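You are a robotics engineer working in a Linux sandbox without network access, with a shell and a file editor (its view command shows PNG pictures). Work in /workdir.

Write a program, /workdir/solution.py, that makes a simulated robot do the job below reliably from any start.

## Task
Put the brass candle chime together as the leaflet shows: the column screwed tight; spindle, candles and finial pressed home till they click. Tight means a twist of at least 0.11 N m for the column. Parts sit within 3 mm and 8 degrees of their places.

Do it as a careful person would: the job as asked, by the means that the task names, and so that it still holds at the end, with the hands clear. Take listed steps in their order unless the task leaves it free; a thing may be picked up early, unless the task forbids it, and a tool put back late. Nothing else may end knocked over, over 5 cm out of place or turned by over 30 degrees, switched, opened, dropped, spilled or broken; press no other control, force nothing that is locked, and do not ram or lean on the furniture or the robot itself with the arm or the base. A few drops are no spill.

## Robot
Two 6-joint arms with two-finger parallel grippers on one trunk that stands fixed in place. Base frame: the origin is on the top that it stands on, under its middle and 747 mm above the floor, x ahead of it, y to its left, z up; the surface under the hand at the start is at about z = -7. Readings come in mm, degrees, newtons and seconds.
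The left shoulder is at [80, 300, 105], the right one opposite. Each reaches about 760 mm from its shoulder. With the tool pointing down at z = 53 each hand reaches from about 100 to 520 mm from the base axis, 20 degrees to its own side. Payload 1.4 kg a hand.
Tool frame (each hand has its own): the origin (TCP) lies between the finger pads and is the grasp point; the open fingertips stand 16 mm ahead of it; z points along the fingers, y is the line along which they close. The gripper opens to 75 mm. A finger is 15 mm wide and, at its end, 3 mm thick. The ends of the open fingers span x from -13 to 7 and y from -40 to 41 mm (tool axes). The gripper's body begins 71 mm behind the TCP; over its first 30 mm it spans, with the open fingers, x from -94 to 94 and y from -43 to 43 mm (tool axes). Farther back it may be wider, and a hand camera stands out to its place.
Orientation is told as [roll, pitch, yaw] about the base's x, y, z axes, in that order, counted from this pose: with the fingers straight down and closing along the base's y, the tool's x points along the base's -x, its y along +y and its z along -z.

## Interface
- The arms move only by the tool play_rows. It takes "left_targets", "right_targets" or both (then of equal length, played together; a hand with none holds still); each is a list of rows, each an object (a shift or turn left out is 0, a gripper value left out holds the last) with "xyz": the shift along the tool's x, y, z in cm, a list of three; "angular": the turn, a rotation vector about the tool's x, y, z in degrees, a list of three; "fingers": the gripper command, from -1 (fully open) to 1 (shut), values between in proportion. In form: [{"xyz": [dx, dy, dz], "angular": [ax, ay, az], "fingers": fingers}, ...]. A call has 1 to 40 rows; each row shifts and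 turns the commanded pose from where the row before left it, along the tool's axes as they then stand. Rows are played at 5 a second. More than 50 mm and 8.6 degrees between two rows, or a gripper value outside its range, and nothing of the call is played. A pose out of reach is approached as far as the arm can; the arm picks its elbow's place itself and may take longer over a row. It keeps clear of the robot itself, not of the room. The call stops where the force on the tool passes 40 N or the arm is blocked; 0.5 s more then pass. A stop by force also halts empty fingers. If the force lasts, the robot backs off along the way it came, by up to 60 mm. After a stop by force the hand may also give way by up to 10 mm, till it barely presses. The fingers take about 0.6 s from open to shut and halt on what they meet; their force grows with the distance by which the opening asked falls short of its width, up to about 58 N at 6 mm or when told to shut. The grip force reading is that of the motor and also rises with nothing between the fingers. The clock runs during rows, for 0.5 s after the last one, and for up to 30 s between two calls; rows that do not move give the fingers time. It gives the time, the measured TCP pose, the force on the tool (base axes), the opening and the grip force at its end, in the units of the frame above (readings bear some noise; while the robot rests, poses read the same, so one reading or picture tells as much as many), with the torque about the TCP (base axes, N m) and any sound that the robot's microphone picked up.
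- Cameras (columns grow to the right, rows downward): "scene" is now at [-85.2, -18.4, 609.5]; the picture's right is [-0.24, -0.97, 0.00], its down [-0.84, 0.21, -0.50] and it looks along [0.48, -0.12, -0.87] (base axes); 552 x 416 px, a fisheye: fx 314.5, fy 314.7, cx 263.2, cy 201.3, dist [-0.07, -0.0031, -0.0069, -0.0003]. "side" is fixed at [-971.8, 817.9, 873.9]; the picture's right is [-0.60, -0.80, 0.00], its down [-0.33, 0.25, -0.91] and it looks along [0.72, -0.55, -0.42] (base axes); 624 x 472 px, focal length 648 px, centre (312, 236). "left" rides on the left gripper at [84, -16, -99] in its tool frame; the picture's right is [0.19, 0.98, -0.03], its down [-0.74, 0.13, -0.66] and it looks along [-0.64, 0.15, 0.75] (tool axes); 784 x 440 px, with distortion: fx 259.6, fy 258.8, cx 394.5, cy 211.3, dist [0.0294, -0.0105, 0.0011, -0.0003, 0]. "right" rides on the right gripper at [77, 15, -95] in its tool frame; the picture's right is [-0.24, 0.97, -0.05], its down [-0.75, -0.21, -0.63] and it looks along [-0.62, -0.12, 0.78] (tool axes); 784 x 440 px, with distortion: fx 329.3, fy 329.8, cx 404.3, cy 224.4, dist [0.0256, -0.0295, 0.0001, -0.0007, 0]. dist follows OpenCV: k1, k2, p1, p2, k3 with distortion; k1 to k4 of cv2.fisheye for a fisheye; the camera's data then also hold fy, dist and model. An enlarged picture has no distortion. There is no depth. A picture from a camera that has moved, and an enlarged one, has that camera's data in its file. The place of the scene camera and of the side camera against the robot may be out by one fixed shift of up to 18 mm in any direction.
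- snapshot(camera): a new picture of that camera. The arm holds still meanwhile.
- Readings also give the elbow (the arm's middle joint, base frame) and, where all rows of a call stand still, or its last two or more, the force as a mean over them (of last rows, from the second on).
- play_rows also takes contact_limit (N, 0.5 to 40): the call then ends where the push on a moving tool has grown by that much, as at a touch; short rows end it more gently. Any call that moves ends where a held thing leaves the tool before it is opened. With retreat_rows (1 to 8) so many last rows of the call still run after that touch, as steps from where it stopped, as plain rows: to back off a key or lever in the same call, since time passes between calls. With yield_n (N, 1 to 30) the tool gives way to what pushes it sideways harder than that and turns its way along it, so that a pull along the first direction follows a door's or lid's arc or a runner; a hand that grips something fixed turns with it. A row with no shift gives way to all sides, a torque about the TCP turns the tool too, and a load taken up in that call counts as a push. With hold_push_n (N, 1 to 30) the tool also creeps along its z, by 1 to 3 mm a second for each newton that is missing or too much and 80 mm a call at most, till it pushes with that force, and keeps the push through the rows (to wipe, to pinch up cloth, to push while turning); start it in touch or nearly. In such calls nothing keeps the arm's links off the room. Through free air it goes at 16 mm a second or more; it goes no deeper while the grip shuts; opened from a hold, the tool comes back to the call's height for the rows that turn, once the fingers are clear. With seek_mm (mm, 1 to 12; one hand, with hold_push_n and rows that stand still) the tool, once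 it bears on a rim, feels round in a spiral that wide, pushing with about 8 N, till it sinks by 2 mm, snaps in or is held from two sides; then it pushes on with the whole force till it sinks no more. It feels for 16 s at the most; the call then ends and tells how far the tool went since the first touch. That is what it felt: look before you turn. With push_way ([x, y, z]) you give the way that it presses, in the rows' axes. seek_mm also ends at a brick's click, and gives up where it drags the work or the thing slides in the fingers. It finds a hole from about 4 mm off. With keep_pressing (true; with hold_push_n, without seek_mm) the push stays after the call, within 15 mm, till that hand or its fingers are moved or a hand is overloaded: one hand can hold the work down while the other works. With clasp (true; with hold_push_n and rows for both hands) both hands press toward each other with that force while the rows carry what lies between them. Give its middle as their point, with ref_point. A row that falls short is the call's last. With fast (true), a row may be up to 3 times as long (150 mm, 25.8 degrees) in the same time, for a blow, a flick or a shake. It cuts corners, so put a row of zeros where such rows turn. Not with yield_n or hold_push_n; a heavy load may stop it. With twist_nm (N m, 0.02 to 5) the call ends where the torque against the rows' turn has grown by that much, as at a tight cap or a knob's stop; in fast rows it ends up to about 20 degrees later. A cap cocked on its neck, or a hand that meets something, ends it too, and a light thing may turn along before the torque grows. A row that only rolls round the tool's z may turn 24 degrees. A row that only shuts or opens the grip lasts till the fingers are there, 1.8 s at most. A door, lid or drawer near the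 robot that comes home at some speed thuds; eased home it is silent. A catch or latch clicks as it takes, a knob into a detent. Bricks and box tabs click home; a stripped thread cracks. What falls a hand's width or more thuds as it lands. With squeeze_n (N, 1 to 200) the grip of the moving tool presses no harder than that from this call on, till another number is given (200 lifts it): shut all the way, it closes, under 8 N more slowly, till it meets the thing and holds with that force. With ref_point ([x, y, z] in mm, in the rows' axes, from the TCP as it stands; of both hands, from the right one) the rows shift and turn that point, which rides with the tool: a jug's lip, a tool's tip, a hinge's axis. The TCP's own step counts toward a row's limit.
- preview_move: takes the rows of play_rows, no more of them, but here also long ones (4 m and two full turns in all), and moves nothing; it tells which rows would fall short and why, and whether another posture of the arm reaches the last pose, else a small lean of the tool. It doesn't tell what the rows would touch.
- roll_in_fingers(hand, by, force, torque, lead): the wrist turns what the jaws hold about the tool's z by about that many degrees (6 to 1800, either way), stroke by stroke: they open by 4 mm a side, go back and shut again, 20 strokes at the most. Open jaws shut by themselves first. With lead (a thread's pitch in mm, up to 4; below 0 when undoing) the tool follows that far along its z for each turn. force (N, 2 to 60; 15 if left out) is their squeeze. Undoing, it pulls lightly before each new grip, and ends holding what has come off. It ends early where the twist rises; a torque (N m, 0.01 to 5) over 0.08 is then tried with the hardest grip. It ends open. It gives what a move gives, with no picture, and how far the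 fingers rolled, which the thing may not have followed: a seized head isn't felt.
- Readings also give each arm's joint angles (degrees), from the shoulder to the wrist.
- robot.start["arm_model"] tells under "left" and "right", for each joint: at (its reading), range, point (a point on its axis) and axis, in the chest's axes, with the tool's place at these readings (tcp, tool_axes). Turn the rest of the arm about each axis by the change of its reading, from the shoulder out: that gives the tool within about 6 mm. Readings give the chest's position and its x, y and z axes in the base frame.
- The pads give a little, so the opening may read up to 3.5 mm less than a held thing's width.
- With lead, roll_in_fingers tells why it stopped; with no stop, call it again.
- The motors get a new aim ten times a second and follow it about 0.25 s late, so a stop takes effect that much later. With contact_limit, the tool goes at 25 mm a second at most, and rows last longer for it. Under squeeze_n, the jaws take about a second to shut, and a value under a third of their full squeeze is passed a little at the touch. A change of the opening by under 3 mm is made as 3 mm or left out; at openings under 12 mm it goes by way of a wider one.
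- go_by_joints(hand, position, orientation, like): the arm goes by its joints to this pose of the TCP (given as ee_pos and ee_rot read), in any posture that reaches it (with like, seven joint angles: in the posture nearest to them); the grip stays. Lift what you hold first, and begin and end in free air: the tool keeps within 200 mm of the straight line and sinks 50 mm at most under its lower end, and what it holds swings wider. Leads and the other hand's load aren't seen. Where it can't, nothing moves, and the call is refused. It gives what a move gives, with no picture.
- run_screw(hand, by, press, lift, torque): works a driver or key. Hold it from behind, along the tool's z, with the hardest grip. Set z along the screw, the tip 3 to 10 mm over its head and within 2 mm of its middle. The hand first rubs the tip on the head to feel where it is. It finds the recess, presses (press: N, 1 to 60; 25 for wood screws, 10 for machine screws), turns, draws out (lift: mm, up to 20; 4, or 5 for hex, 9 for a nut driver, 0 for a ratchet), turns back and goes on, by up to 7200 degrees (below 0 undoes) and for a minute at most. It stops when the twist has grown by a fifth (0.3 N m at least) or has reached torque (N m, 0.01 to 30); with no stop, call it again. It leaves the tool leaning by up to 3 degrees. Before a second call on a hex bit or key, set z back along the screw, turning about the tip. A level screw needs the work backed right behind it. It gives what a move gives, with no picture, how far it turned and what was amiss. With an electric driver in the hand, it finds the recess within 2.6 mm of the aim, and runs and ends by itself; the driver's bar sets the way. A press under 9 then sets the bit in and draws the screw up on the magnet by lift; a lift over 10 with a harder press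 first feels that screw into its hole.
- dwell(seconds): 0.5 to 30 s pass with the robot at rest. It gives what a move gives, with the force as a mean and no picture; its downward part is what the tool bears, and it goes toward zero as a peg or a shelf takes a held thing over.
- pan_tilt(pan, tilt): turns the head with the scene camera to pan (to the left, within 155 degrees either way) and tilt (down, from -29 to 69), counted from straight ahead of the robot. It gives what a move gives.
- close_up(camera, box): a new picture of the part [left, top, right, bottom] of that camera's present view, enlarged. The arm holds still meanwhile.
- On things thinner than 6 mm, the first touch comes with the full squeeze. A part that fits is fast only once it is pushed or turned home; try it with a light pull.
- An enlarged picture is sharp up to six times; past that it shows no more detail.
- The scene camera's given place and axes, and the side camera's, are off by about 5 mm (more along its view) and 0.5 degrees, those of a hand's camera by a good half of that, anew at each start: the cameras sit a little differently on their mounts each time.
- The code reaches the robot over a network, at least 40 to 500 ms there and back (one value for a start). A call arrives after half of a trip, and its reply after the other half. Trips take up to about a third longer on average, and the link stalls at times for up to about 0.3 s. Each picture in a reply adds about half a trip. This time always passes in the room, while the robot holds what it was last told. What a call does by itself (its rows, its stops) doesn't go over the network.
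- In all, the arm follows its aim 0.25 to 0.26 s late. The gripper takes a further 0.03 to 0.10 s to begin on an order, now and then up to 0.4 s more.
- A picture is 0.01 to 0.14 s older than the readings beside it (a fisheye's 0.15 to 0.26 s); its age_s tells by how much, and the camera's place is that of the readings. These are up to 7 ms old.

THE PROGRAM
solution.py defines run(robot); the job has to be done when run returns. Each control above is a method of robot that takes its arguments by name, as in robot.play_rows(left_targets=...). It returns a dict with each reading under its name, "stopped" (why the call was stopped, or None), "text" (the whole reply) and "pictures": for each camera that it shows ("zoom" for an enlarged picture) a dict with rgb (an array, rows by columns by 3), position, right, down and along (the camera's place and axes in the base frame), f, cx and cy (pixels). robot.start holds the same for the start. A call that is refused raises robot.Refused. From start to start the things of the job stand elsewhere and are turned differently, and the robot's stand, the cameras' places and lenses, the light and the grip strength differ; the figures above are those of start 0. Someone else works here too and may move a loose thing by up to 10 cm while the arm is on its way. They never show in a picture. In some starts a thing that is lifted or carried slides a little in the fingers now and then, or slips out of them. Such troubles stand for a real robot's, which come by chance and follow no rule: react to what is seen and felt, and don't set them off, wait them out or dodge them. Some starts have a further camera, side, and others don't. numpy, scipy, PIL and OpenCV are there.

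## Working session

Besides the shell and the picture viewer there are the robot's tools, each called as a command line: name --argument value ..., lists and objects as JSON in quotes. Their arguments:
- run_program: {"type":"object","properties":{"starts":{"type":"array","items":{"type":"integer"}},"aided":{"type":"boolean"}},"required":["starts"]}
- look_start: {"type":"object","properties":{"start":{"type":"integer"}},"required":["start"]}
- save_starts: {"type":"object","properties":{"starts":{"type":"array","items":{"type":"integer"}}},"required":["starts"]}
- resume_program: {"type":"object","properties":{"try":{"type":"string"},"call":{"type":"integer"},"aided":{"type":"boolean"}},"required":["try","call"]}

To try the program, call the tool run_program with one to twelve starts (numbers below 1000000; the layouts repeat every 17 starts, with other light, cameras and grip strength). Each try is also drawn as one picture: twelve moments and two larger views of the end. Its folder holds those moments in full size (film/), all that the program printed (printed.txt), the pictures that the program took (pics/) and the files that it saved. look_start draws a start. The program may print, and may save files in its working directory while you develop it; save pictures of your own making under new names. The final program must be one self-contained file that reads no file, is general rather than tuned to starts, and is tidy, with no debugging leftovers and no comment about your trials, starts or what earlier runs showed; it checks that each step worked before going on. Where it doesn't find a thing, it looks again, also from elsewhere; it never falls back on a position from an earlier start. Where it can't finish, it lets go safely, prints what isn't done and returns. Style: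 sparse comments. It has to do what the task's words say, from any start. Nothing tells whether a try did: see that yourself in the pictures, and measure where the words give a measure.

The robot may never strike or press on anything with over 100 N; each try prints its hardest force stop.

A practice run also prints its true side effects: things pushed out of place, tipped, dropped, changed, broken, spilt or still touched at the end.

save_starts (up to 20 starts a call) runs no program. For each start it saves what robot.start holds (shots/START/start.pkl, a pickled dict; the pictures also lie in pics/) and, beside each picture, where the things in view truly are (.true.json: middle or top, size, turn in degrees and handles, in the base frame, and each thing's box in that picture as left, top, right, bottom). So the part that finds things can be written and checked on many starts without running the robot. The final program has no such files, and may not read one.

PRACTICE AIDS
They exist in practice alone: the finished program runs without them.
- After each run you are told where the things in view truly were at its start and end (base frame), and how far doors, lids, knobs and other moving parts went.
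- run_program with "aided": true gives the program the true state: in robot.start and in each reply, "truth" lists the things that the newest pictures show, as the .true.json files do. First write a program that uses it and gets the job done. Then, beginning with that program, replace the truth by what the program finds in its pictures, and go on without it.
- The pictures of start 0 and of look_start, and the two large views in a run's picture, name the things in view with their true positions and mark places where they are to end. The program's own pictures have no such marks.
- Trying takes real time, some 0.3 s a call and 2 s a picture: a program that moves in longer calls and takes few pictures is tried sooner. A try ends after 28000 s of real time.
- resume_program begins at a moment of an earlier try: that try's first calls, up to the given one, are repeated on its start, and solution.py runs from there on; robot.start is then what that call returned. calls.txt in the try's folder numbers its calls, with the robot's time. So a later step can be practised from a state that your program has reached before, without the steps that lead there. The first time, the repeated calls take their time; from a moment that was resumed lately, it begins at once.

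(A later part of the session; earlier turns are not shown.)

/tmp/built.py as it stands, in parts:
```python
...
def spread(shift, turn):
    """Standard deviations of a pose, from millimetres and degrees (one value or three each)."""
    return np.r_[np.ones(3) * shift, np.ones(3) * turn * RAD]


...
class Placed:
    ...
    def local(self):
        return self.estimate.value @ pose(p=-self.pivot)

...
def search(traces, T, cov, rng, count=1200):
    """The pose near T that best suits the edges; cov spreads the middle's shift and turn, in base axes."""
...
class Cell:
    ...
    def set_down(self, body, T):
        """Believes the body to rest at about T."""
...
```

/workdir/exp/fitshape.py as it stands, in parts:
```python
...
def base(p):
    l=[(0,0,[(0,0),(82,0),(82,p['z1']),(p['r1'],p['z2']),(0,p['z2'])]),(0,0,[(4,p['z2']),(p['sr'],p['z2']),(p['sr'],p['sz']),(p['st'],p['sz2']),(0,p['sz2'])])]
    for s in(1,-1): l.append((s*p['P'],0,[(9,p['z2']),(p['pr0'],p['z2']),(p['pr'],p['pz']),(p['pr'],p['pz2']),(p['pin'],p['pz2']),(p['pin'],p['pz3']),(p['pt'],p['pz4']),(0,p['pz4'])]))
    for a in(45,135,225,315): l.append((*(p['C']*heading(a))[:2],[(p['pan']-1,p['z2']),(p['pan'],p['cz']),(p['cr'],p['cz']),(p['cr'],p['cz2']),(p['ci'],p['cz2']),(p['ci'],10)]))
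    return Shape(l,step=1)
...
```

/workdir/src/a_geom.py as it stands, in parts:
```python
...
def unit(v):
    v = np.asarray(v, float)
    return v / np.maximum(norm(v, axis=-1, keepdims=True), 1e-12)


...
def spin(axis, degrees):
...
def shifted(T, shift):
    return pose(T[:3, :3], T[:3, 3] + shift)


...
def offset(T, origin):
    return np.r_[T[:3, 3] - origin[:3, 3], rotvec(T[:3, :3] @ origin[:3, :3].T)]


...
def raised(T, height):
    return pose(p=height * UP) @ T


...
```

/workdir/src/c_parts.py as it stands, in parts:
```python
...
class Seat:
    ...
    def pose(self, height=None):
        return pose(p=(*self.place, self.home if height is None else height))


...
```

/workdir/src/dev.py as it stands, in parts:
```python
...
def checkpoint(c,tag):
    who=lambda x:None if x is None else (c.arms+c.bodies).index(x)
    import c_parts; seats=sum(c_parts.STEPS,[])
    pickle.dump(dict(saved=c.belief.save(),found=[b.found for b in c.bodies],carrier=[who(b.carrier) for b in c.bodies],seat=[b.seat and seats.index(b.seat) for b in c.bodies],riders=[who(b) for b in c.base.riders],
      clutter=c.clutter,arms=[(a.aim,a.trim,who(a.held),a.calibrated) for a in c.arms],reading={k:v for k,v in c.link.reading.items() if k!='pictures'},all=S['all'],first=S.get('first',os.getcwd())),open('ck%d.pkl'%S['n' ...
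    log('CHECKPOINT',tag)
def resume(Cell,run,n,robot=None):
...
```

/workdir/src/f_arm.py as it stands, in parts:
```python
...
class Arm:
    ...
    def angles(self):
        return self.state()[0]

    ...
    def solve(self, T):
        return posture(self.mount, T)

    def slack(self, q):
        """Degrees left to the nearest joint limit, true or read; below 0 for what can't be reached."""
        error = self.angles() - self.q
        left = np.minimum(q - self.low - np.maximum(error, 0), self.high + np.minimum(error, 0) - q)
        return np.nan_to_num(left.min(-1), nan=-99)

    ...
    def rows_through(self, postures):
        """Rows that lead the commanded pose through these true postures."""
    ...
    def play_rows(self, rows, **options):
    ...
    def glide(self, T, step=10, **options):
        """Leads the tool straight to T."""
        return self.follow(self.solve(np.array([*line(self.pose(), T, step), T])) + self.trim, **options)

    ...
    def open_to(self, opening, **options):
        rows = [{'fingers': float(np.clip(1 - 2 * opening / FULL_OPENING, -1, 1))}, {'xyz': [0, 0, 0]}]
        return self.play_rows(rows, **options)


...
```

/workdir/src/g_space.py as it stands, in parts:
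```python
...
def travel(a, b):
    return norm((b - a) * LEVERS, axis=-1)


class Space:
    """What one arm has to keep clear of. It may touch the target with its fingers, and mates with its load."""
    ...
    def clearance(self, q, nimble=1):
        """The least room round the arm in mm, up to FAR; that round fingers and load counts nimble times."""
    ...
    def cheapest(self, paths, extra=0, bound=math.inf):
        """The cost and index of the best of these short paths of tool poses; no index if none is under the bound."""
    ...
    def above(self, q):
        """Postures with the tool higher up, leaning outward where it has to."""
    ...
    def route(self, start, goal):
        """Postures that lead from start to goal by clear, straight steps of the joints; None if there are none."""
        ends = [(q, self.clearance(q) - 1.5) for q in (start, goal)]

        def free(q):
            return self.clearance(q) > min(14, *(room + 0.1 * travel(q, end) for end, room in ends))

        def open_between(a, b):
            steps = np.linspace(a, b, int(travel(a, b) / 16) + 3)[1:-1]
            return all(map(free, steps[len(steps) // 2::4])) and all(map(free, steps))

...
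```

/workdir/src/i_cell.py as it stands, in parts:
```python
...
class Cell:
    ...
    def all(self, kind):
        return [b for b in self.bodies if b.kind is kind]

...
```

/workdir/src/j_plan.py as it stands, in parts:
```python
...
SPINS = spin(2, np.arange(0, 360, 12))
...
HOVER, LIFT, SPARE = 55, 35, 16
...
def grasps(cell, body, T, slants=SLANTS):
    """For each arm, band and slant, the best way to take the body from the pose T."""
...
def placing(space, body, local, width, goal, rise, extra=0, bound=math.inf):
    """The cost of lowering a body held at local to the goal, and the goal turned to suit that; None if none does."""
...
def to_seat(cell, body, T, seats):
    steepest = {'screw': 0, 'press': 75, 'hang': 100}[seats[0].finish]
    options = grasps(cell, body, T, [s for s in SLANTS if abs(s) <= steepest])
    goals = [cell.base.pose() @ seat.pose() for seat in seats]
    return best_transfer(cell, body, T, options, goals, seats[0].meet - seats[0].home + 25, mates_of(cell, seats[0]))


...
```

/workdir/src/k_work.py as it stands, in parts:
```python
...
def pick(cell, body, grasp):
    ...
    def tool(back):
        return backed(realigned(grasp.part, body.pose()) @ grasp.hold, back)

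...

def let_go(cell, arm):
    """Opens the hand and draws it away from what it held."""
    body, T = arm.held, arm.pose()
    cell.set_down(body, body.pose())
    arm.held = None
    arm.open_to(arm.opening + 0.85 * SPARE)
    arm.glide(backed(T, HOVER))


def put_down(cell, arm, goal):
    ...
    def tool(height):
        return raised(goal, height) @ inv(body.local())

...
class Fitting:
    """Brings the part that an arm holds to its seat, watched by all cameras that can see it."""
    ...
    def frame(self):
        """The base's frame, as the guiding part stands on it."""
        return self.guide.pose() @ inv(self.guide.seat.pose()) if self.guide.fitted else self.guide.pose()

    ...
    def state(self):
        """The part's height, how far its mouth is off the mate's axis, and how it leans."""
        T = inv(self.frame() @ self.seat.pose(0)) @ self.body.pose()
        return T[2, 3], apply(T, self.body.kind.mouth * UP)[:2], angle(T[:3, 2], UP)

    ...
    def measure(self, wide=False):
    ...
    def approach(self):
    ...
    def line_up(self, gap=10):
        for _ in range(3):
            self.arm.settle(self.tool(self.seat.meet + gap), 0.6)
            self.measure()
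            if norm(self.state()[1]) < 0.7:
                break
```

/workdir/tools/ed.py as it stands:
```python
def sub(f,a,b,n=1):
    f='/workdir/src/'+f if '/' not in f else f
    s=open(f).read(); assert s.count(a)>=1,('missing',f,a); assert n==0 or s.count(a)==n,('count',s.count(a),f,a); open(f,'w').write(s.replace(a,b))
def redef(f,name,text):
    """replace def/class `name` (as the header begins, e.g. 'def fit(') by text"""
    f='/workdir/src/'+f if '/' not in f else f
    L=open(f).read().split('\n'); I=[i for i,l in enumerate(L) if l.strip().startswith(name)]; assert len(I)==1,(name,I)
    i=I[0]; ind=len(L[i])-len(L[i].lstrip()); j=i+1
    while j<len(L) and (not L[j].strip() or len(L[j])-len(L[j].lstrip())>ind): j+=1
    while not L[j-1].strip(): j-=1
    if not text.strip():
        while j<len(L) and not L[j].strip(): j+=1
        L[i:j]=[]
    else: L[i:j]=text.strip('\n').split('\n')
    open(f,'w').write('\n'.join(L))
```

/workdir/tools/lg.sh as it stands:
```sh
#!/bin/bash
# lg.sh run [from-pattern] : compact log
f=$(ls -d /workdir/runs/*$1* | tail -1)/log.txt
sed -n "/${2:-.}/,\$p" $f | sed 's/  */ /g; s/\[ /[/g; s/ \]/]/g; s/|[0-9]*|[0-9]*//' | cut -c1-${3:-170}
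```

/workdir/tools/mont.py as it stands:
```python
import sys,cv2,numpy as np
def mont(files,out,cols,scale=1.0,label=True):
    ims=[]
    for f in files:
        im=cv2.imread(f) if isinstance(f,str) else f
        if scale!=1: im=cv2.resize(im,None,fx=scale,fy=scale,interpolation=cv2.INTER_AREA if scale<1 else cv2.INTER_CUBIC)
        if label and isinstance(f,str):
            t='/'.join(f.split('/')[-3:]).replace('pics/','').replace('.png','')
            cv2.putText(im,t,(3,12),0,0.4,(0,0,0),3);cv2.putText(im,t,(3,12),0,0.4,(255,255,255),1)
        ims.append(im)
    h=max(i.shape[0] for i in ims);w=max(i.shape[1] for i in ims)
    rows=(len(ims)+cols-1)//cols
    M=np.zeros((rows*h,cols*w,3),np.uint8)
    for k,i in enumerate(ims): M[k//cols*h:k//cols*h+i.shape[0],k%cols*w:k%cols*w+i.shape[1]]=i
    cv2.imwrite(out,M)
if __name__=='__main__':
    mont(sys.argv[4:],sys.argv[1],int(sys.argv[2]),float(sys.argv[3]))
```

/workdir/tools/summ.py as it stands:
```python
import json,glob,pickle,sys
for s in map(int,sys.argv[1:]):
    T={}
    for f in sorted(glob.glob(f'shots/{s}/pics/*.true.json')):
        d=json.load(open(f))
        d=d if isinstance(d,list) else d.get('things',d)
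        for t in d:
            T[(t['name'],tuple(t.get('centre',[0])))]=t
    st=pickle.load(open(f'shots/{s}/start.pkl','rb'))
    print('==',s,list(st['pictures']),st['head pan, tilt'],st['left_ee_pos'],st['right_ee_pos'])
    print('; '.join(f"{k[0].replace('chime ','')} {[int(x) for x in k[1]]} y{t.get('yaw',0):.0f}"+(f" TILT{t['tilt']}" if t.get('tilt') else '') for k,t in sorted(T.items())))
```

View /workdir/runs/021_start30/film.png

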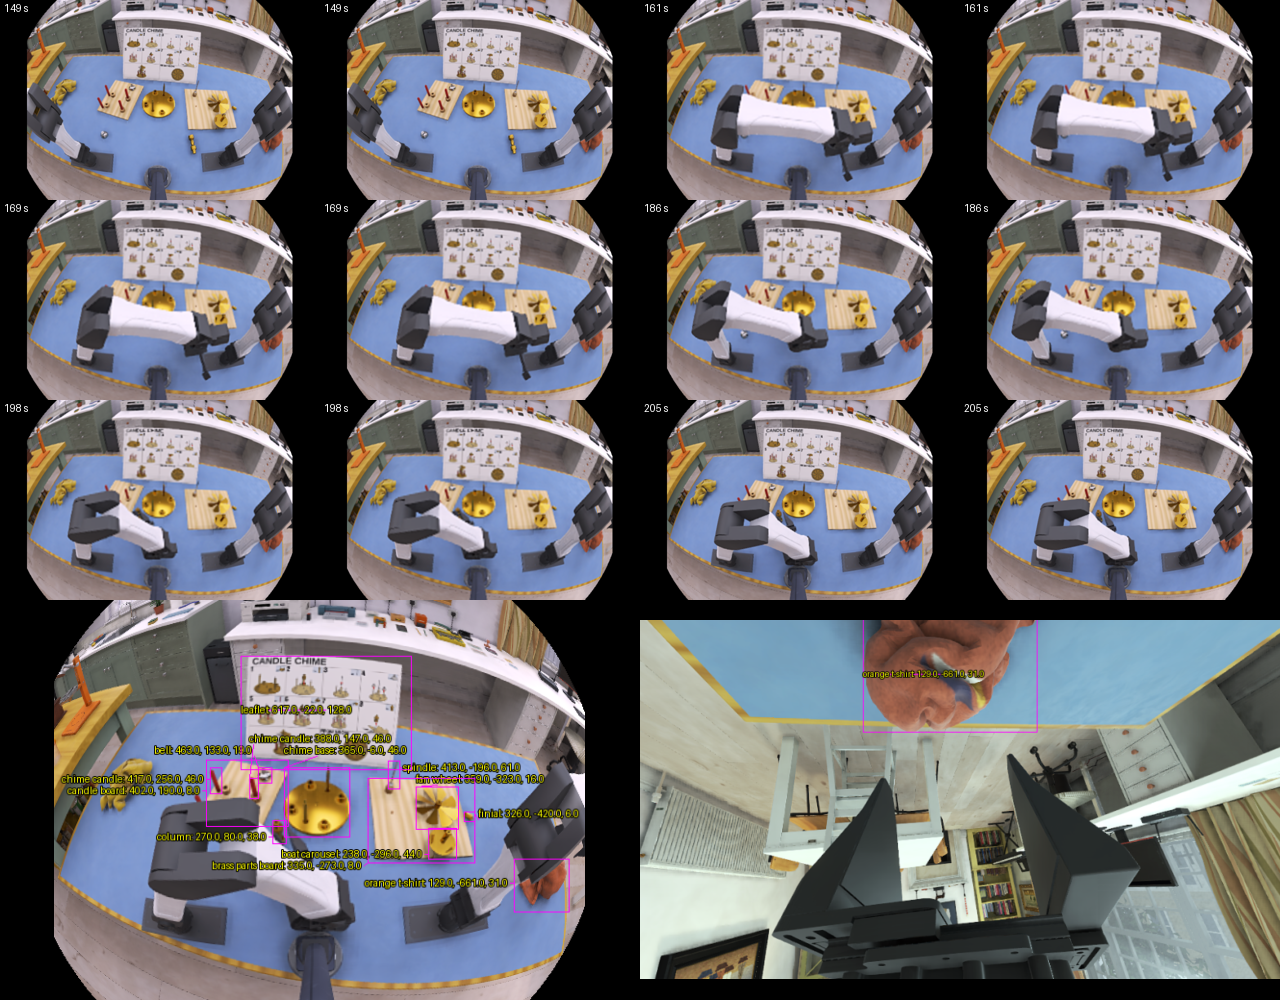

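```bash
cd /workdir && python3 - <<'EOF'
import sys; sys.path.insert(0,'tools')
from ed import *
redef('k_work.py','def let_go(','''
def withdraw(cell, arm, body):
    """Draws the open hand off the body, backward or upward as there is room."""
    T, space = arm.pose(), Space(cell, arm, body)
    ways = [unit(share * UP - (1 - share) * T[:3, 2]) for share in (0, 0.3, 0.5, 0.7, 1)]
    paths = np.array([[shifted(T, way * far) for far in (15, 35, HOVER)] for way in ways])
    best = space.cheapest(paths, 0.2 * np.arange(len(ways)))[1]
    arm.glide(raised(T, LIFT) if best is None else paths[best, -1])


def let_go(cell, arm):
    body = arm.held
    cell.set_down(body, body.pose())
    arm.held = None
    arm.open_to(arm.opening + 0.85 * SPARE)
    dev.log('opened', offset(arm.pose(), body.pose())[:3], arm.force)  # DEV
    withdraw(cell, arm, body)
''')
sub('k_work.py',"    let_go(cell, arm)\n","    dev.log('before', offset(arm.pose(), body.pose())[:3], arm.force)  # DEV\n    let_go(cell, arm)\n")
EOF
cat > solution.py <<'EOF'
import sys,pickle,re; sys.path.insert(0,'/workdir/src')
from k_work import *
def run(robot):
    c=dev.resume(Cell,'021_start30',75,robot); body=c.all(COLUMN)[0]; seats=STEPS[0]
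    put_down(c,c.arms[0],pose(p=(270,80,-2.9))); dev.checkpoint(c,'stood')
    cost,g,k=to_seat(c,body,body.pose(),seats); dev.log(g.arm.side,g.slant,g.width)
    pick(c,body,g); dev.checkpoint(c,'picked')
    f=Fitting(c,g.arm,seats[0]); f.approach(); dev.checkpoint(c,'approached'); f.line_up(); dev.checkpoint(c,'lined')
EOF
sed -n '1,3p;$p' runs/021_start30/calls.txt | cut -c1-150; wc -l runs/021_start30/calls.txt
```

```text
1 1.4 s pan_tilt
2 1.6 s snapshot
3 7.2 s play_rows
86 205.0 s play_rows
86 runs/021_start30/calls.txt
```

resume_program --try "021_start30" --call 75 --aided true

```text
start 30: the program crashed; ended at 230 s after 29 calls; force stops 0; side effects: chimes column is still touched; picture: runs/022_start30/film.png
truly, at the start (base frame, mm): chime base middle [365.0, -6.0, 46.0], turned -30.0 degrees; boat carousel middle [238.0, -296.0, 44.0], turned 51.0 degrees; fan wheel middle [359.0, -323.0, 16.0], turned -30.0 degrees; bell middle [191.0, 245.0, 11.0], turned 80.0 degrees; bell middle [463.0, 133.0, 19.0], turned -131.0 degrees; column middle [143.0, -151.0, 8.0], turned 6.0 degrees; spindle middle [413.0, -196.0, 61.0], turned -92.0 degrees; finial middle [326.0, -420.0, 6.0], turned -103.0 degrees; chime candle middle [339.0, 277.0, 46.0], turned -128.0 degrees; chime candle middle [417.0, 256.0, 46.0], turned 29.0 degrees; chime candle middle [322.0, 168.0, 46.0], turned -174.0 degrees; chime candle middle [388.0, 147.0, 46.0], turned 23.0 degrees; brass parts board middle [335.0, -273.0, 8.0], turned -92.0 degrees; candle board middle [402.0, 190.0, 8.0], turned -108.0 degrees; yellow napkin middle [459.0, 615.0, 11.0], its own corners [[353.0, 680.0, 0.0], [373.0, 588.0, -4.0], [497.0, 510.0, -1.0], [500.0,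 666.0, 0.0]], 33% lying open; leaflet middle [617.0, -22.0, 128.0], turned -97.0 degrees
truly, at the end (base frame, mm): chime base middle [365.0, -6.0, 46.0], turned -30.0 degrees; boat carousel middle [238.0, -296.0, 44.0], turned 51.0 degrees; fan wheel middle [359.0, -323.0, 16.0], turned -30.0 degrees; bell middle [191.0, 245.0, 11.0], turned 80.0 degrees; column middle [270.0, 81.0, 63.0], turned 175.0 degrees; spindle middle [413.0, -196.0, 61.0], turned -92.0 degrees; finial middle [326.0, -420.0, 6.0], turned -103.0 degrees; chime candle middle [339.0, 277.0, 46.0], turned -128.0 degrees; chime candle middle [417.0, 256.0, 46.0], turned 29.0 degrees; chime candle middle [322.0, 168.0, 46.0], turned -174.0 degrees; chime candle middle [388.0, 147.0, 46.0], turned 23.0 degrees; candle board middle [402.0, 190.0, 8.0], turned -108.0 degrees; orange t-shirt middle [129.0, -661.0, 31.0], its own corners (two of the hem, then the upper outer ends) [[83.0, -659.0, -1.0], [122.0, -672.0, -3.0], [162.0, -740.0, -3.0], [126.0, -557.0, -3.0]], the middle of its top edge [184.0, -656.0, 3.0], 20% lying open; leaflet middle [617.0, -22.0, 128.0], turned -97.0 degrees; brass parts board middle [335.0, -273.0, 8.0], turned -92.0 degrees
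Traceback (most recent call last):
  File "solution.py", line 8, in run
    f=Fitting(c,g.arm,seats[0]); f.approach(); dev.checkpoint(c,'approached'); f.line_up(); dev.checkpoint(c,'lined')
                                 ~~~~~~~~~~^^
  File "/workdir/src/k_work.py", line 164, in approach
    cell.go(arm, arm.solve(self.tool(seat.meet + 25)))
    ~~~~~~~^^^^^^^^^^^^^^^^^^^^^^^^^^^^^^^^^^^^^^^^^^^
  File "/workdir/src/i_cell.py", line 50, in go
    raise Setback(f'no clear way for the {arm.side} arm')
f_arm.Setback: no clear way for the left arm
```

```bash
cd /workdir && tools/lg.sh 022 "down -2"
```

```text
84 down -2 [0.73 -1.5 0.01 -0.48 -0.2 -0.03] [-0.9 -0.4 -2.]
84 before [-13.91 -3.17 82.04] [-0.9 -0.4 -2.]
85 opened [-13.77 -3.85 84.78] [-0.4 -0.5 0.3]
87 sight #2 l/colu:0.84(127) [-0.9 -0.3 0.7] [40.1 40.1 4.3] 0.00 0.49
87 stands True off [-0.5 -1. 0.4] tilt 0/0
87 CHECKPOINT stood
87 left 0 24.60
90 sight #3 l/colu:0.76(260) [0.3 1.4 0.1] [2.2 2.7 2.4] 0.00 1.00
91 sight #4 l/base:0.88(260) [-0. -1. 0.3] [1.5 1.8 1.9] 0.00 0.63
91 sight #5 l/candb:0.98(53) [2.3 1. -0.8] [0.8 0.8 0.9] 0.22 0.15
91 sight #6 l/colu:0.82(260) [-0.5 -0.1 0.4] [1. 0.9 1.1] 0.00 1.00
93 settle [0.1 1.54 -1.12] [-0.18 0.03 -0.29 0.02 -0.03 -0.4]
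94 settle [-0.28 -0.61 0.83] [-0.13 0.07 -0.19 -0.02 0.03 -0.21]
95 sight #7 l/colu:0.77(260) [-0.5 -0.5 -0.5] [1.3 1.4 1.2] 0.00 1.00
97 sight #8 l/colu:0.77(260) [0.3 0. 0.4] [1. 1.1 1.] 0.00 1.00
97 grasp miss [0.2 -1.42 2.56]
99 sight #9 l/colu:0.79(260) [-0.2 0.2 -0.5] [0.8 0.8 0.8] 0.00 1.00
99 grasp miss [0.17 -0.81 1.48]
101 sight #10 l/colu:0.81(260) [0.5 0.8 0.4] [0.8 0.8 0.7] 0.00 1.00
101 grasp miss [0.27 -0.16 -0.61]
102 closed 24.10 24.60 [-0.4 -0.4 -0.5]
104 sight #11 l/colu:0.82(237) [-0.3 -0.3 -0.3] [1.5 1. 1.6] 0.00 0.91
104 in hand [-0.24 0.04 0.05 0.17 0.05 -0.05] 24.10
104 CHECKPOINT picked
```

```bash
cd /workdir && cat > /tmp/a.py <<'EOF'
import sys; sys.path[:0]=['/workdir/src','/workdir/tools']
from k_work import *
dev.S['out']='/tmp'
c=dev.resume(Cell,'022_start30',104); arm=c.arms[0]; seat=STEPS[0][0]
f=Fitting(c,arm,seat)
f.turn = placing(Space(c, arm, mates=f.mates), f.body, f.body.local(), arm.opening,f.frame() @ seat.pose(), seat.meet - seat.home + 25)[1]
q=arm.solve(f.tool(50)); s=Space(c,arm)
print(arm.angles(),s.clearance(arm.angles()),q,s.clearance(q))
for e in (arm.angles(),q):
  for a in s.above(e): print(a,np.array([s.clearance(x) for x in np.linspace(e,a,8)]))
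print(arm.low,arm.high)
EOF
python3 /tmp/a.py
```

```text
[-54.29   6.08  17.31  68.29  -0.08 104.2 ] 23.504096257550167 [ -39.29   35.12  -28.24   83.3     0.02 -101.73] 13.34487533569336
[-54.29   5.33  10.15  76.21  -0.08 104.2 ] [23.5  28.47 30.   30.   30.   30.   30.   30.  ]
[-54.29  -1.47   7.6   77.57  -0.08 104.2 ] [23.5 30.  30.  30.  30.  30.  30.  30. ]
[-54.29  -5.69  -0.78  82.17  -0.08 104.2 ] [23.5 30.  30.  30.  30.  30.  30.  30. ]
[-54.29 -20.73   2.17  78.25  -0.08 104.2 ] [23.5  30.   30.   30.   30.   21.93 19.92 18.35]
[-54.29  -7.6   17.13  82.16  -0.08 104.2 ] [23.5 30.  30.  30.  30.  30.  30.  30. ]
[ -39.29   27.11  -23.1    78.17    0.02 -101.73] [13.34 13.09 12.82 12.88 13.27 13.97 14.82 15.67]
[ -39.29   20.71  -22.51   75.98    0.02 -101.73] [13.34 12.88 13.39 14.31 15.84 16.05 16.9  17.59]
[ -39.29   17.23  -29.31   78.25    0.02 -101.73] [13.34 12.75 13.51 15.42 16.08 17.24 18.19 19.51]
[ -39.29    8.55  -29.67   79.3     0.02 -101.73] [13.34 13.15 15.36 16.14 18.07 20.43 23.59 30.  ]
[ -39.29   13.33  -10.04   78.88    0.02 -101.73] [13.34 12.64 14.35 16.34 12.62  7.74  3.71 10.43]
[-173.  -88.  -62.  -88.  -88. -118.] [148. 118.  85.  88.  88. 118.]
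```

```bash
cd /workdir && python3 - <<'EOF'
import sys; sys.path.insert(0,'tools')
from ed import *
sub('g_space.py',"ends = [(q, self.clearance(q) - 1.5) for q in (start, goal)]","ends = [(q, min((room := self.clearance(q)) - 1.5, 0.7 * room)) for q in (start, goal)]")
sub('g_space.py',"room + 0.1 * travel(q, end)","room + 0.06 * max(travel(q, end) - 40, 0)")
sub('j_plan.py',"""if abs(s) <= steepest])
""","""if abs(s) <= steepest])
    if seats[0].finish == 'screw':
        options = [grasp for grasp in options if grasp.width == body.kind.bands[0][2]]
""")
EOF
cat > solution.py <<'EOF'
import sys,pickle,re; sys.path.insert(0,'/workdir/src')
from k_work import *
def run(robot):
    c=dev.resume(Cell,'022_start30',87,robot); body=c.all(COLUMN)[0]; seats=STEPS[0]
    cost,g,k=to_seat(c,body,body.pose(),seats); dev.log(g.arm.side,g.slant,g.width)
    pick(c,body,g); dev.checkpoint(c,'picked')
    f=Fitting(c,g.arm,seats[0]); f.approach(); dev.checkpoint(c,'approached'); f.line_up(); dev.checkpoint(c,'lined')
EOF
```

```text
(no output)
```

resume_program --try "022_start30" --call 87 --aided true

```text
start 30: the program crashed; ended at 207 s after 0 calls; force stops 0; side effects: none; picture: runs/023_start30/film.png
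truly, at the start (base frame, mm): chime base middle [365.0, -6.0, 46.0], turned -30.0 degrees; boat carousel middle [238.0, -296.0, 44.0], turned 51.0 degrees; fan wheel middle [359.0, -323.0, 16.0], turned -30.0 degrees; bell middle [191.0, 245.0, 11.0], turned 80.0 degrees; bell middle [463.0, 133.0, 19.0], turned -131.0 degrees; column middle [143.0, -151.0, 8.0], turned 6.0 degrees; spindle middle [413.0, -196.0, 61.0], turned -92.0 degrees; finial middle [326.0, -420.0, 6.0], turned -103.0 degrees; chime candle middle [339.0, 277.0, 46.0], turned -128.0 degrees; chime candle middle [417.0, 256.0, 46.0], turned 29.0 degrees; chime candle middle [322.0, 168.0, 46.0], turned -174.0 degrees; chime candle middle [388.0, 147.0, 46.0], turned 23.0 degrees; brass parts board middle [335.0, -273.0, 8.0], turned -92.0 degrees; candle board middle [402.0, 190.0, 8.0], turned -108.0 degrees; yellow napkin middle [459.0, 615.0, 11.0], its own corners [[353.0, 680.0, 0.0], [373.0, 588.0, -4.0], [497.0, 510.0, -1.0], [500.0, 666.0, 0.0]], 33% lying open; leaflet middle [617.0, -22.0, 128.0], turned -97.0 degrees
truly, at the end (base frame, mm): chime base middle [365.0, -6.0, 46.0], turned -30.0 degrees; boat carousel middle [238.0, -296.0, 44.0], turned 51.0 degrees; fan wheel middle [359.0, -323.0, 16.0], turned -30.0 degrees; bell middle [191.0, 245.0, 11.0], turned 80.0 degrees; bell middle [463.0, 133.0, 19.0], turned -131.0 degrees; column middle [271.0, 79.0, 38.0], turned 175.0 degrees; spindle middle [413.0, -196.0, 61.0], turned -92.0 degrees; finial middle [326.0, -420.0, 6.0], turned -103.0 degrees; chime candle middle [339.0, 277.0, 46.0], turned -128.0 degrees; chime candle middle [417.0, 256.0, 46.0], turned 29.0 degrees; chime candle middle [322.0, 168.0, 46.0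], turned -174.0 degrees; chime candle middle [388.0, 147.0, 46.0], turned 23.0 degrees; orange t-shirt middle [129.0, -661.0, 31.0], its own corners (two of the hem, then the upper outer ends) [[83.0, -659.0, -1.0], [122.0, -672.0, -3.0], [162.0, -740.0, -3.0], [126.0, -557.0, -3.0]], the middle of its top edge [184.0, -656.0, 3.0], 20% lying open; candle board middle [402.0, 190.0, 8.0], turned -108.0 degrees; leaflet middle [617.0, -22.0, 128.0], turned -97.0 degrees; brass parts board middle [335.0, -273.0, 8.0], turned -92.0 degrees
Traceback (most recent call last):
  File "solution.py", line 5, in run
    cost,g,k=to_seat(c,body,body.pose(),seats); dev.log(g.arm.side,g.slant,g.width)
                                                        ^^^^^
AttributeError: 'NoneType' object has no attribute 'arm'
```

```bash
cd /workdir && tools/lg.sh 023 "closed"
```

```text
sed: can't read /workdir/runs/023_start30/log.txt: No such file or directory
```

```bash
cd /workdir && cat > /tmp/a.py <<'EOF'
import sys; sys.path[:0]=['/workdir/src','/workdir/tools']
from k_work import *
dev.S['out']='/tmp'
c=dev.resume(Cell,'022_start30',87); arm=c.arms[0]; seat=STEPS[0][0]; body=c.all(COLUMN)[0]
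for g in grasps(c,body,body.pose(),[0]):
    print(g.arm.side,g.width,g.cost,g.hold[:3,3])
    local=inv(g.part @ g.hold) @ body.pose()
    for h in (0,42):
        q=g.arm.solve(raised(c.base.pose()@seat.pose()@SPINS@inv(local),h)); print(g.arm.slack(q).round())
EOF
python3 /tmp/a.py; for i in 0 1 2 3 4 5 6 7 8 9 10 11 12 13 14 15 16; do python3 tools/summ.py $i | grep -i "base"; done | cut -c1-100
```

```text
left 15 0.9198166190790491 [-0.  0. 85.]
[-29. -17.  -4.   9.   9.   7.   5.   3.   1.  -1.  -3.  -4.  -5.  -5.  -3.  -2.   0.   2.   4.   6.   8.  10.   6.  -6. -19. -32. -45. -59. -56. -43.]
[-29. -17.  -4.  -0.  -2.  -4.  -7. -11. -99. -99. -99. -99. -99. -99. -99. -99. -99. -13.  -9.  -6.  -3.  -1.   1.  -6. -19. -32. -45. -59. -56. -43.]
left 24.6 0.047318347983444475 [-0.   0.  64.5]
[  6.   8.   9.  11.  13.  14.   6.  -6. -19. -32. -45. -59. -56. -43. -29. -17.  -4.   9.  14.  12.  10.   9.   7.   5.   4.   3.   2.   2.   3.   4.]
[ -7.  -4.  -2.   1.   3.   5.   6.  -6. -19. -32. -45. -59. -56. -43. -29. -17.  -4.   5.   4.   2.  -0.  -3.  -6.  -9. -13. -99. -99. -99. -99. -11.]
right 24.6 2.0895943999139024 [-0.   0.  64.5]
[  9.   8.   6.   5.   4.   3.   3.   4.   5.   6.   7.   9.  10.  12.  13.  12.  -1. -14. -27. -40. -53. -65. -51. -38. -25. -12.   0.  13.  12.  11.]
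[ -1.  -3.  -6.  -8.  -9. -11. -11. -10.  -8.  -6.  -4.  -2.   0.   2.   4.   5.  -1. -14. -27. -40. -53. -65. -51. -38. -25. -12.   0.   4.   3.   1.]
bell [339, 19, 16] y-107; bell [357, 238, 8] y14; boat carousel [148, -434, 33] y-176; brass parts b
bell [201, 75, 11] y-108; bell [426, 124, 11] y-119; boat carousel [267, -390, 41] y-135 TILT10; bra
bell [132, 189, 7] y-130; bell [410, 352, 7] y-18; boat carousel [232, -382, 40] y168; brass parts b
bell [234, 51, 8] y-56; bell [258, 237, 16] y44; brass parts board [268, -338, 5] y-113; candle boar
bell [272, 176, 11] y-17; bell [384, -16, 19] y172; boat carousel [73, -450, 36] y-76; brass parts b
bell [204, 231, 13] y-142; bell [527, 304, 13] y-2; boat carousel [159, -386, 41] y29 TILT10; brass 
bell [214, 386, 6] y-151; bell [381, 146, 12] y27 TILT21; boat carousel [168, -93, 31] y157; brass p
bell [119, 82, 13] y-171; bell [364, -185, 13] y-152; boat carousel [178, -472, 46] y70; brass parts
bell [405, 50, 20] y-104; bell [461, 162, 20] y-170; boat carousel [250, -390, 45] y146; brass parts
bell [292, 196, 7] y82; bell [386, -78, 7] y46; boat carousel [125, -440, 32] y-139; brass parts boa
bell [182, 67, 11] y126 TILT14; bell [196, 136, 15] y-90; boat carousel [152, -398, 37] y-48 TILT10;
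bell [191, 7, 7] y145; bell [402, 436, 7] y92; boat carousel [189, -253, 40] y114; brass parts board
bell [385, 307, 9] y-25; bell [470, 37, 9] y-35; boat carousel [125, -452, 20] y-79 TILT123; brass p
bell [191, 245, 11] y80; bell [463, 133, 19] y-131; boat carousel [238, -296, 44] y51; brass parts b
bell [170, 232, 8] y101; bell [370, 339, 16] y-166; boat carousel [156, -96, 33] y-51; brass parts b
bell [459, 304, 18] y-71; bell [476, 145, 10] y173; boat carousel [148, -188, 38] y118 TILT10; brass
bell [387, 155, 17] y-117; bell [418, 68, 9] y153; boat carousel [210, -314, 42] y15; brass parts bo
```

```bash
cd /workdir && for i in 0 1 2 3 4 5 6 7 8 9 10 11 12 13 14 15 16; do python3 tools/summ.py $i | tr ';' '\n' | grep -E "chime base|leaflet|column|finial|spindle" | tr '\n' ';'; echo; done | python3 -c "
import sys,re,numpy as np
for i,l in enumerate(sys.stdin):
    m=re.search(r'base \[(-?\d+), (-?\d+)',l); p=np.array([int(m[1]),int(m[2])])
    print(i,int(np.hypot(*(p-(80,300)))),int(np.hypot(*(p-(80,-300)))),re.sub(r'chime |, -?\d+\]| \[|,','' ,l.strip().replace(' [','  [')))"
```

```text
Traceback (most recent call last):
  File "<string>", line 4, in <module>
    m=re.search(r'base \[(-?\d+), (-?\d+)',l); p=np.array([int(m[1]),int(m[2])])
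                                                               ~^^^
TypeError: 'NoneType' object is not subscriptable
```

```bash
cd /workdir && for i in 0 1 2 3 4 5 6 7 8 9 10 11 12 13 14 15 16; do python3 tools/summ.py $i | tr ';' '\n' | grep -E "chime base|leaflet|column|finial|spindle" | tr '\n' ';'; echo; done > /tmp/l.txt; python3 -c "
import sys,re,numpy as np
for i,l in enumerate(open('/tmp/l.txt')):
    D={n:(int(x),int(y)) for n,x,y in re.findall(r'(\w+) \[(-?\d+), (-?\d+)',l)}
    p=np.array(D.get('base',(0,0)))
    print(i,int(np.hypot(*(p-(80,300)))),int(np.hypot(*(p-(80,-300)))),' '.join('%s %d,%d'%(k[:3],*v) for k,v in D.items()))"; python3 tools/summ.py 0 | cut -c100-400
```

```text
0 310 310 col 105,-534 fin 276,-251 lea 529,-116 spi 359,-294
1 310 310 col 398,-125 fin 216,-188 lea 593,34 spi 445,-197
2 310 310 col 385,-132 fin 354,-220 lea 557,-7 spi 386,-241
3 310 310 col 152,-236 fin 155,-130 lea 589,-124 spi 368,-294
4 310 310 col 263,-310 fin 179,-339 lea 555,-246 spi 355,-344
5 310 310 col 229,-158 fin 134,-257 lea 581,-70 spi 366,-241
6 310 310 col 455,-86 fin 289,-294 lea 564,81 spi 423,-184
7 310 310 col 356,-278 fin 83,-452 lea 521,-144 spi 318,-302
8 310 310 col 302,-238 fin 255,-285 lea 601,-135 spi 399,-289
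9 310 310 col 214,-379 fin 391,-368 lea 610,-184 spi 443,-381
10 310 310 col 331,-517 fin 217,-197 lea 542,-125 spi 358,-234
11 310 310 col 114,-94 fin 241,-61 lea 556,-85 spi 361,-173
12 310 310 col 213,-170 fin 175,-267 lea 616,-100 spi 421,-292
13 310 310 col 143,-151 fin 326,-420 lea 617,-22 spi 413,-196
14 310 310 col 390,-385 fin 505,-98 lea 609,58 spi 448,-144
15 310 310 col 111,-13 fin 289,-42 lea 599,45 spi 369,-150
16 310 310 col 136,-168 fin 274,-201 lea 570,-52 spi 371,-294

board [293, -381, 5] y-84; candle board [248, 91, 5] y-91; base [267, -133, 43] y76; candle [177, 47, 43] y120; candle [192, 123, 43] y101; candle [243, 28, 43] y-95; candle [249, 136, 43] y-118; column [105, -534, 5] y-136 TILT89; fan wheel [325, -442, 13] y-73; finial [276, -251, 9] y92 TILT59; lea
```

```bash
cd /workdir && for i in 0 1 2 3 4 5 6 7 8 9 10 11 12 13 14 15 16; do python3 tools/summ.py $i | tr '\n' ' '; echo; done > /tmp/l.txt; python3 -c "
import sys,re,numpy as np
for i,l in enumerate(open('/tmp/l.txt')):
    D={n:(int(x),int(y)) for n,x,y in re.findall(r'(\w+) \[(-?\d+), (-?\d+)',l)}
    p=np.array(D.get('base',(0,0)))
    print(i,p,int(np.hypot(*(p-(80,300)))),int(np.hypot(*(p-(80,-300)))),end='; ')"
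```

```text
0 [ 267 -133] 471 250; 1 [361 -18] 424 398; 2 [313 -23] 398 361; 3 [372 -75] 475 368; 4 [ 274 -140] 480 251; 5 [348 -27] 422 382; 6 [343  39] 370 429; 7 [226 -95] 421 251; 8 [312 -86] 450 315; 9 [ 410 -234] 627 336; 10 [257 -62] 402 296; 11 [346  13] 391 410; 12 [ 397 -108] 516 370; 13 [365  -6] 418 409; 14 [317  -4] 385 379; 15 [346  51] 364 440; 16 [351 -75] 462 352; 
```

```bash
cd /workdir && python3 - <<'EOF'
import sys; sys.path.insert(0,'tools')
from ed import *
sub('j_plan.py',"""    if seats[0].finish == 'screw':
        options = [grasp for grasp in options if grasp.width == body.kind.bands[0][2]]
""","")
sub('j_plan.py',"{'screw': 0,","{'screw': 100,")
EOF
cat > solution.py <<'EOF'
import sys,pickle,re; sys.path.insert(0,'/workdir/src')
from k_work import *
def run(robot):
    c=dev.resume(Cell,'022_start30',104,robot); body=c.all(COLUMN)[0]; seats=STEPS[0]; arm=c.arms[0]
    f=Fitting(c,arm,seats[0]); f.approach(); dev.checkpoint(c,'approached'); f.line_up(); dev.checkpoint(c,'lined')
    dev.log([t for t in dev.S['all'] if t['name'] in('column','chime base')])
    for h in (27,20,12,4):
        arm.glide(f.tool(h),3); dev.log(h,f.state(),arm.force)
    f.measure(); dev.checkpoint(c,'in')
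    dev.log([t for t in dev.S['all'] if t['name'] in('column',)])
EOF
```

```text
(no output)
```

resume_program --try "022_start30" --call 104 --aided true

```text
start 30: the program ran to its end; ended at 286 s after 30 calls; force stops 0; side effects: chimes column is still touched; picture: runs/024_start30/film.png
truly, at the start (base frame, mm): chime base middle [365.0, -6.0, 46.0], turned -30.0 degrees; boat carousel middle [238.0, -296.0, 44.0], turned 51.0 degrees; fan wheel middle [359.0, -323.0, 16.0], turned -30.0 degrees; bell middle [191.0, 245.0, 11.0], turned 80.0 degrees; bell middle [463.0, 133.0, 19.0], turned -131.0 degrees; column middle [143.0, -151.0, 8.0], turned 6.0 degrees; spindle middle [413.0, -196.0, 61.0], turned -92.0 degrees; finial middle [326.0, -420.0, 6.0], turned -103.0 degrees; chime candle middle [339.0, 277.0, 46.0], turned -128.0 degrees; chime candle middle [417.0, 256.0, 46.0], turned 29.0 degrees; chime candle middle [322.0, 168.0, 46.0], turned -174.0 degrees; chime candle middle [388.0, 147.0, 46.0], turned 23.0 degrees; brass parts board middle [335.0, -273.0, 8.0], turned -92.0 degrees; candle board middle [402.0, 190.0, 8.0], turned -108.0 degrees; yellow napkin middle [459.0, 615.0, 11.0], its own corners [[353.0, 680.0, 0.0], [373.0, 588.0, -4.0], [497.0, 510.0, -1.0], [500.0, 666.0, 0.0]], 33% lying open; leaflet middle [617.0, -22.0, 128.0], turned -97.0 degrees
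truly, at the end (base frame, mm): chime base middle [366.0, -6.0, 46.0], turned -30.0 degrees; boat carousel middle [238.0, -296.0, 44.0], turned 51.0 degrees; fan wheel middle [359.0, -323.0, 16.0], turned -30.0 degrees; bell middle [191.0, 245.0, 11.0], turned 80.0 degrees; bell middle [463.0, 133.0, 19.0], turned -131.0 degrees; column middle [366.0, -6.0, 54.0], turned 34.0 degrees; spindle middle [413.0, -196.0, 61.0], turned -92.0 degrees; finial middle [326.0, -420.0, 6.0], turned -103.0 degrees; chime candle middle [339.0, 277.0, 46.0], turned -128.0 degrees; chime candle middle [417.0, 256.0, 46.0], turned 29.0 degrees; chime candle middle [322.0, 168.0, 46.0], turned -174.0 degrees; chime candle middle [388.0, 147.0, 46.0], turned 23.0 degrees; candle board middle [402.0, 190.0, 8.0], turned -108.0 degrees; leaflet middle [617.0, -22.0, 128.0], turned -97.0 degrees; brass parts board middle [335.0, -273.0, 8.0], turned -92.0 degrees
```

```bash
cd /workdir && tools/lg.sh 024 . 500
```

```text
107 sight #1 l/colu:0.86(237) [-0.2 -0.5 0.9] [0.8 0.9 1.] 0.00 0.91
110 sight #2 l/base:0.86(237) [-0.1 -0.2 -0.1] [2.2 2.1 2.1] 0.00 0.90
111 sight #3 l/base:0.83(232) [0.2 0.1 -0.4] [0.7 0.7 0.7] 0.00 0.64
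111 sight #4 l/colu:0.85(235) [-0.1 0.1 -0.4] [0.7 0.7 0.8] 0.00 0.90
112 sight #5 s/base:0.76(152) [-0.4 -0.1 0.6] [0.7 0.7 0.8] 0.00 0.58
113 sight #6 s/base:0.75(161) [-0.1 -0.1 -0.] [0.7 0.7 0.7] 0.00 0.59
113 sight #7 s/colu:0.75(190) [1. -0.6 -0.5] [0.7 0.7 0.8] 0.00 0.73
114 sight #8 r/base:0.65(256) [0.7 0.5 0.5] [1.5 2.5 2.7] 0.00 0.98
115 sight #9 r/base:0.73(252) [-1.3 0.1 0.3] [0.8 0.7 0.7] 0.00 0.65
115 sight #10 r/colu:0.60(189) [1.4 -0.5 0.3] [0.7 0.7 0.7] 0.00 0.73
115 measured [True True True True True True True True True] [48.67 [-0.02 -1.29] 0.47] [0.09 0.07 0.06]
115 CHECKPOINT approached
116 settle [0.15 1.38 -7.32] [0.05 -0.98 0.03 -0.12 -0.54 -0.12]
117 settle [-0.87 0.94 -0.57] [0.03 -0.92 -0.16 -0.19 -0.52 0.07]
118 settle [1.09 1.13 0.34] [-0.09 -0.81 -0.3 -0.05 -0.49 -0.04]
119 settle [-1.12 -0.5 0.62] [-0.06 -0.71 -0.43 0.02 -0.42 -0.09]
120 settle [0.38 -0.79 0.4] [-0.03 -0.74 -0.34 -0. -0.46 -0.03]
121 sight #11 l/base:0.82(226) [-1.1 -1.4 0.6] [1.4 1.4 1.1] 0.00 0.62
121 sight #12 l/colu:0.84(237) [0.1 0.4 -0.6] [0.7 0.7 0.7] 0.00 0.91
122 sight #13 s/base:0.74(146) [-0.8 0. 0.7] [0.7 0.7 0.7] 0.00 0.55
122 sight #14 s/colu:0.68(191) [0.5 -0.2 -0.4] [0.7 0.7 0.8] 0.00 0.73
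123 sight #15 r/base:0.75(247) [-0.7 0.1 0.1] [0.8 0.8 0.8] 0.00 0.62
123 sight #16 r/colu:0.74(185) [0.5 -0. -0.1] [0.7 0.7 0.7] 0.00 0.71
123 measured [True True True True True True] [34.85 [-1.27 -1.48] 0.14] [0.08 0.08 0.06]
124 settle [0.15 -0.22 -0.65] [-0.02 -0.83 -0.35 0.03 -0.44 0.16]
125 sight #17 l/base:0.85(222) [0.1 -0.2 0.1] [0.9 0.9 0.8] 0.00 0.61
125 sight #18 l/colu:0.85(236) [0.1 0.4 -0.4] [0.7 0.7 0.7] 0.00 0.91
126 sight #19 s/base:0.74(144) [-1.1 0. 1.5] [0.7 0.7 0.7] 0.00 0.54
126 sight #20 s/colu:0.73(192) [0. -0.2 -0.1] [0.7 0.7 0.7] 0.00 0.74
127 sight #21 r/base:0.74(244) [-0.5 0.2 0.2] [0.8 0.8 0.8] 0.00 0.61
127 sight #22 r/colu:0.68(185) [0.5 -0.2 -0.2] [0.7 0.7 0.7] 0.00 0.71
127 measured [True True True True True True] [34.34 [-0.3 -0.2] 0.12] [0.07 0.06 0.06]
127 CHECKPOINT lined
127 [{'name': 'chime base', 'centre': [365.0, -6.0, 46.0], 'size': [164.0, 164.0, 100.0], 'yaw': -30.0, 'tilt': 0, 'foot_top_z': [-4.0, 96.0]} {'name': 'column', 'centre': [366.0, -6.0, 74.0], 'size': [25.0, 25.0, 85.0], 'yaw': 35.0, 'tilt': 0, 'foot_top_z': [31.0, 116.0]}]
128 27 [29.31 [0.5 -0.37] 0.23] [-0.1 -0.3 -0.7]
129 20 [22.21 [0.4 0.4] 0.23] [0.4 0. -1.3]
130 12 [14.53 [0.25 -0.] 0.15] [-0.7 1.7 0.8]
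131 4 [14.16 [-0.09 -0.29] 0.20] [2.3 -1.2 6.]
132 sight #23 l/base:0.81(216) [0.1 0. -0.7] [1.3 1.2 1.1] 0.00 0.60
132 sight #24 l/colu:0.80(237) [-0. 0.2 -0.2] [0.7 0.7 0.7] 0.00 0.91
133 sight #25 s/base:0.83(122) [-0.8 0. 0.9] [0.7 0.7 0.7] 0.00 0.47
133 sight #26 s/colu:0.71(184) [-0. -0.3 0.3] [0.7 0.7 0.7] 0.00 0.71
134 sight #27 r/base:0.72(222) [0.2 0. -0.] [0.8 0.8 0.8] 0.00 0.49
134 sight #28 r/colu:0.69(188) [1.4 -0.4 -0.1] [0.7 0.7 0.7] 0.00 0.72
134 measured [True True True True True True] [14.78 [-0.02 -0.14] 0.12] [0.06 0.04 0.05]
134 CHECKPOINT in
134 [{'name': 'column', 'centre': [366.0, -6.0, 54.0], 'size': [25.0, 25.0, 85.0], 'yaw': 34.0, 'tilt': 0, 'foot_top_z': [12.0, 97.0]}]
```

```bash
cd /workdir && python3 tools/mont.py v/m.png 3 0.75 runs/024_start30/dbg/00{18,20,22,17,19,21}.jpg
```

```text
(no output)
```

View /workdir/v/m.png

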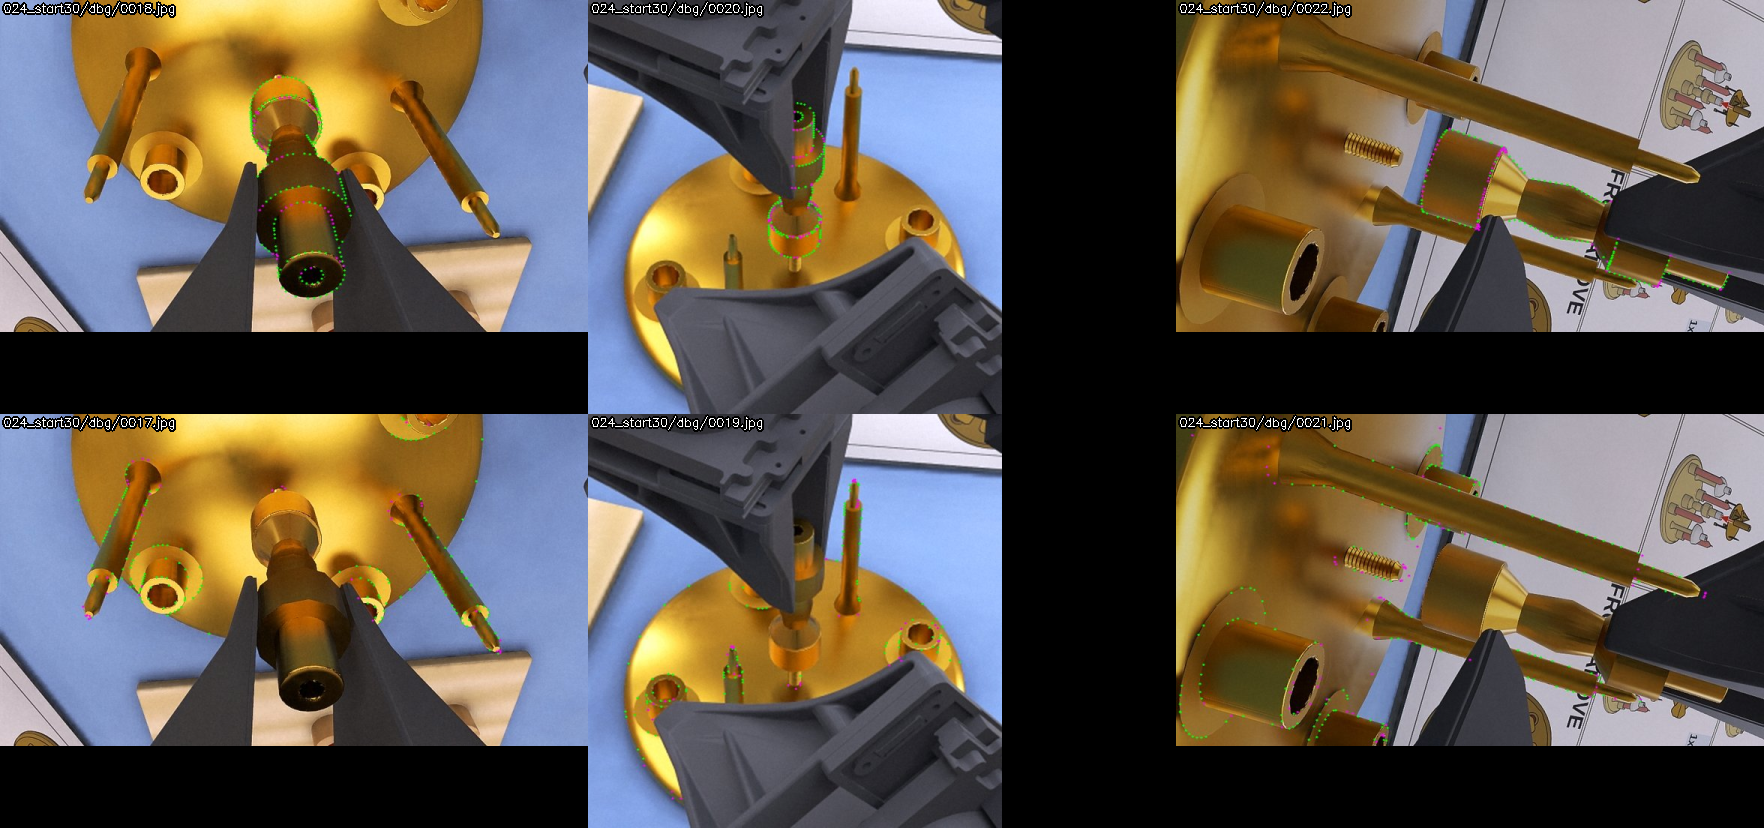

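```bash
cd /workdir && cat > solution.py <<'EOF'
import sys,pickle,re; sys.path.insert(0,'/workdir/src')
from k_work import *
def tr(*names): return [(t['name'][-4:],t['centre'],t['yaw'],t['tilt'],t['foot_top_z'][0]) for t in dev.S['all'] if t['name'].endswith(names)]
def run(robot):
    c=dev.resume(Cell,'024_start30',134,robot); body=c.all(COLUMN)[0]; seats=STEPS[0]; arm=c.arms[0]
    B=c.base.pose(); T0=inv(B)@arm.pose()
    def at(a,dz): return B@raised(spin(2,a)@T0,dz)
    def turn(a,b,dz,**o):
        q=arm.solve(np.array([at(x,dz) for x in np.linspace(a,b,int(abs(a-b)/5)+1)[1:]]))+arm.trim
        r=arm.play_rows(arm.rows_through(q),**o); return r
    a=0; z=0
    for k in range(12):
        r=turn(a,-40,z-5,twist_nm=0.3); z=(inv(B)@arm.pose())[2,3]-T0[2,3]
        dev.log(k,offset(arm.pose(),at(-40,0))/spread(1,1),arm.force,r['left_moment'],arm.opening,tr('column','base'))
        if r['stopped']: break
        arm.glide(at(-40,z)); arm.open_to(33); turn(-40,40,z); arm.open_to(0); a=40
    dev.checkpoint(c,'x')
EOF
```

```text
(no output)
```

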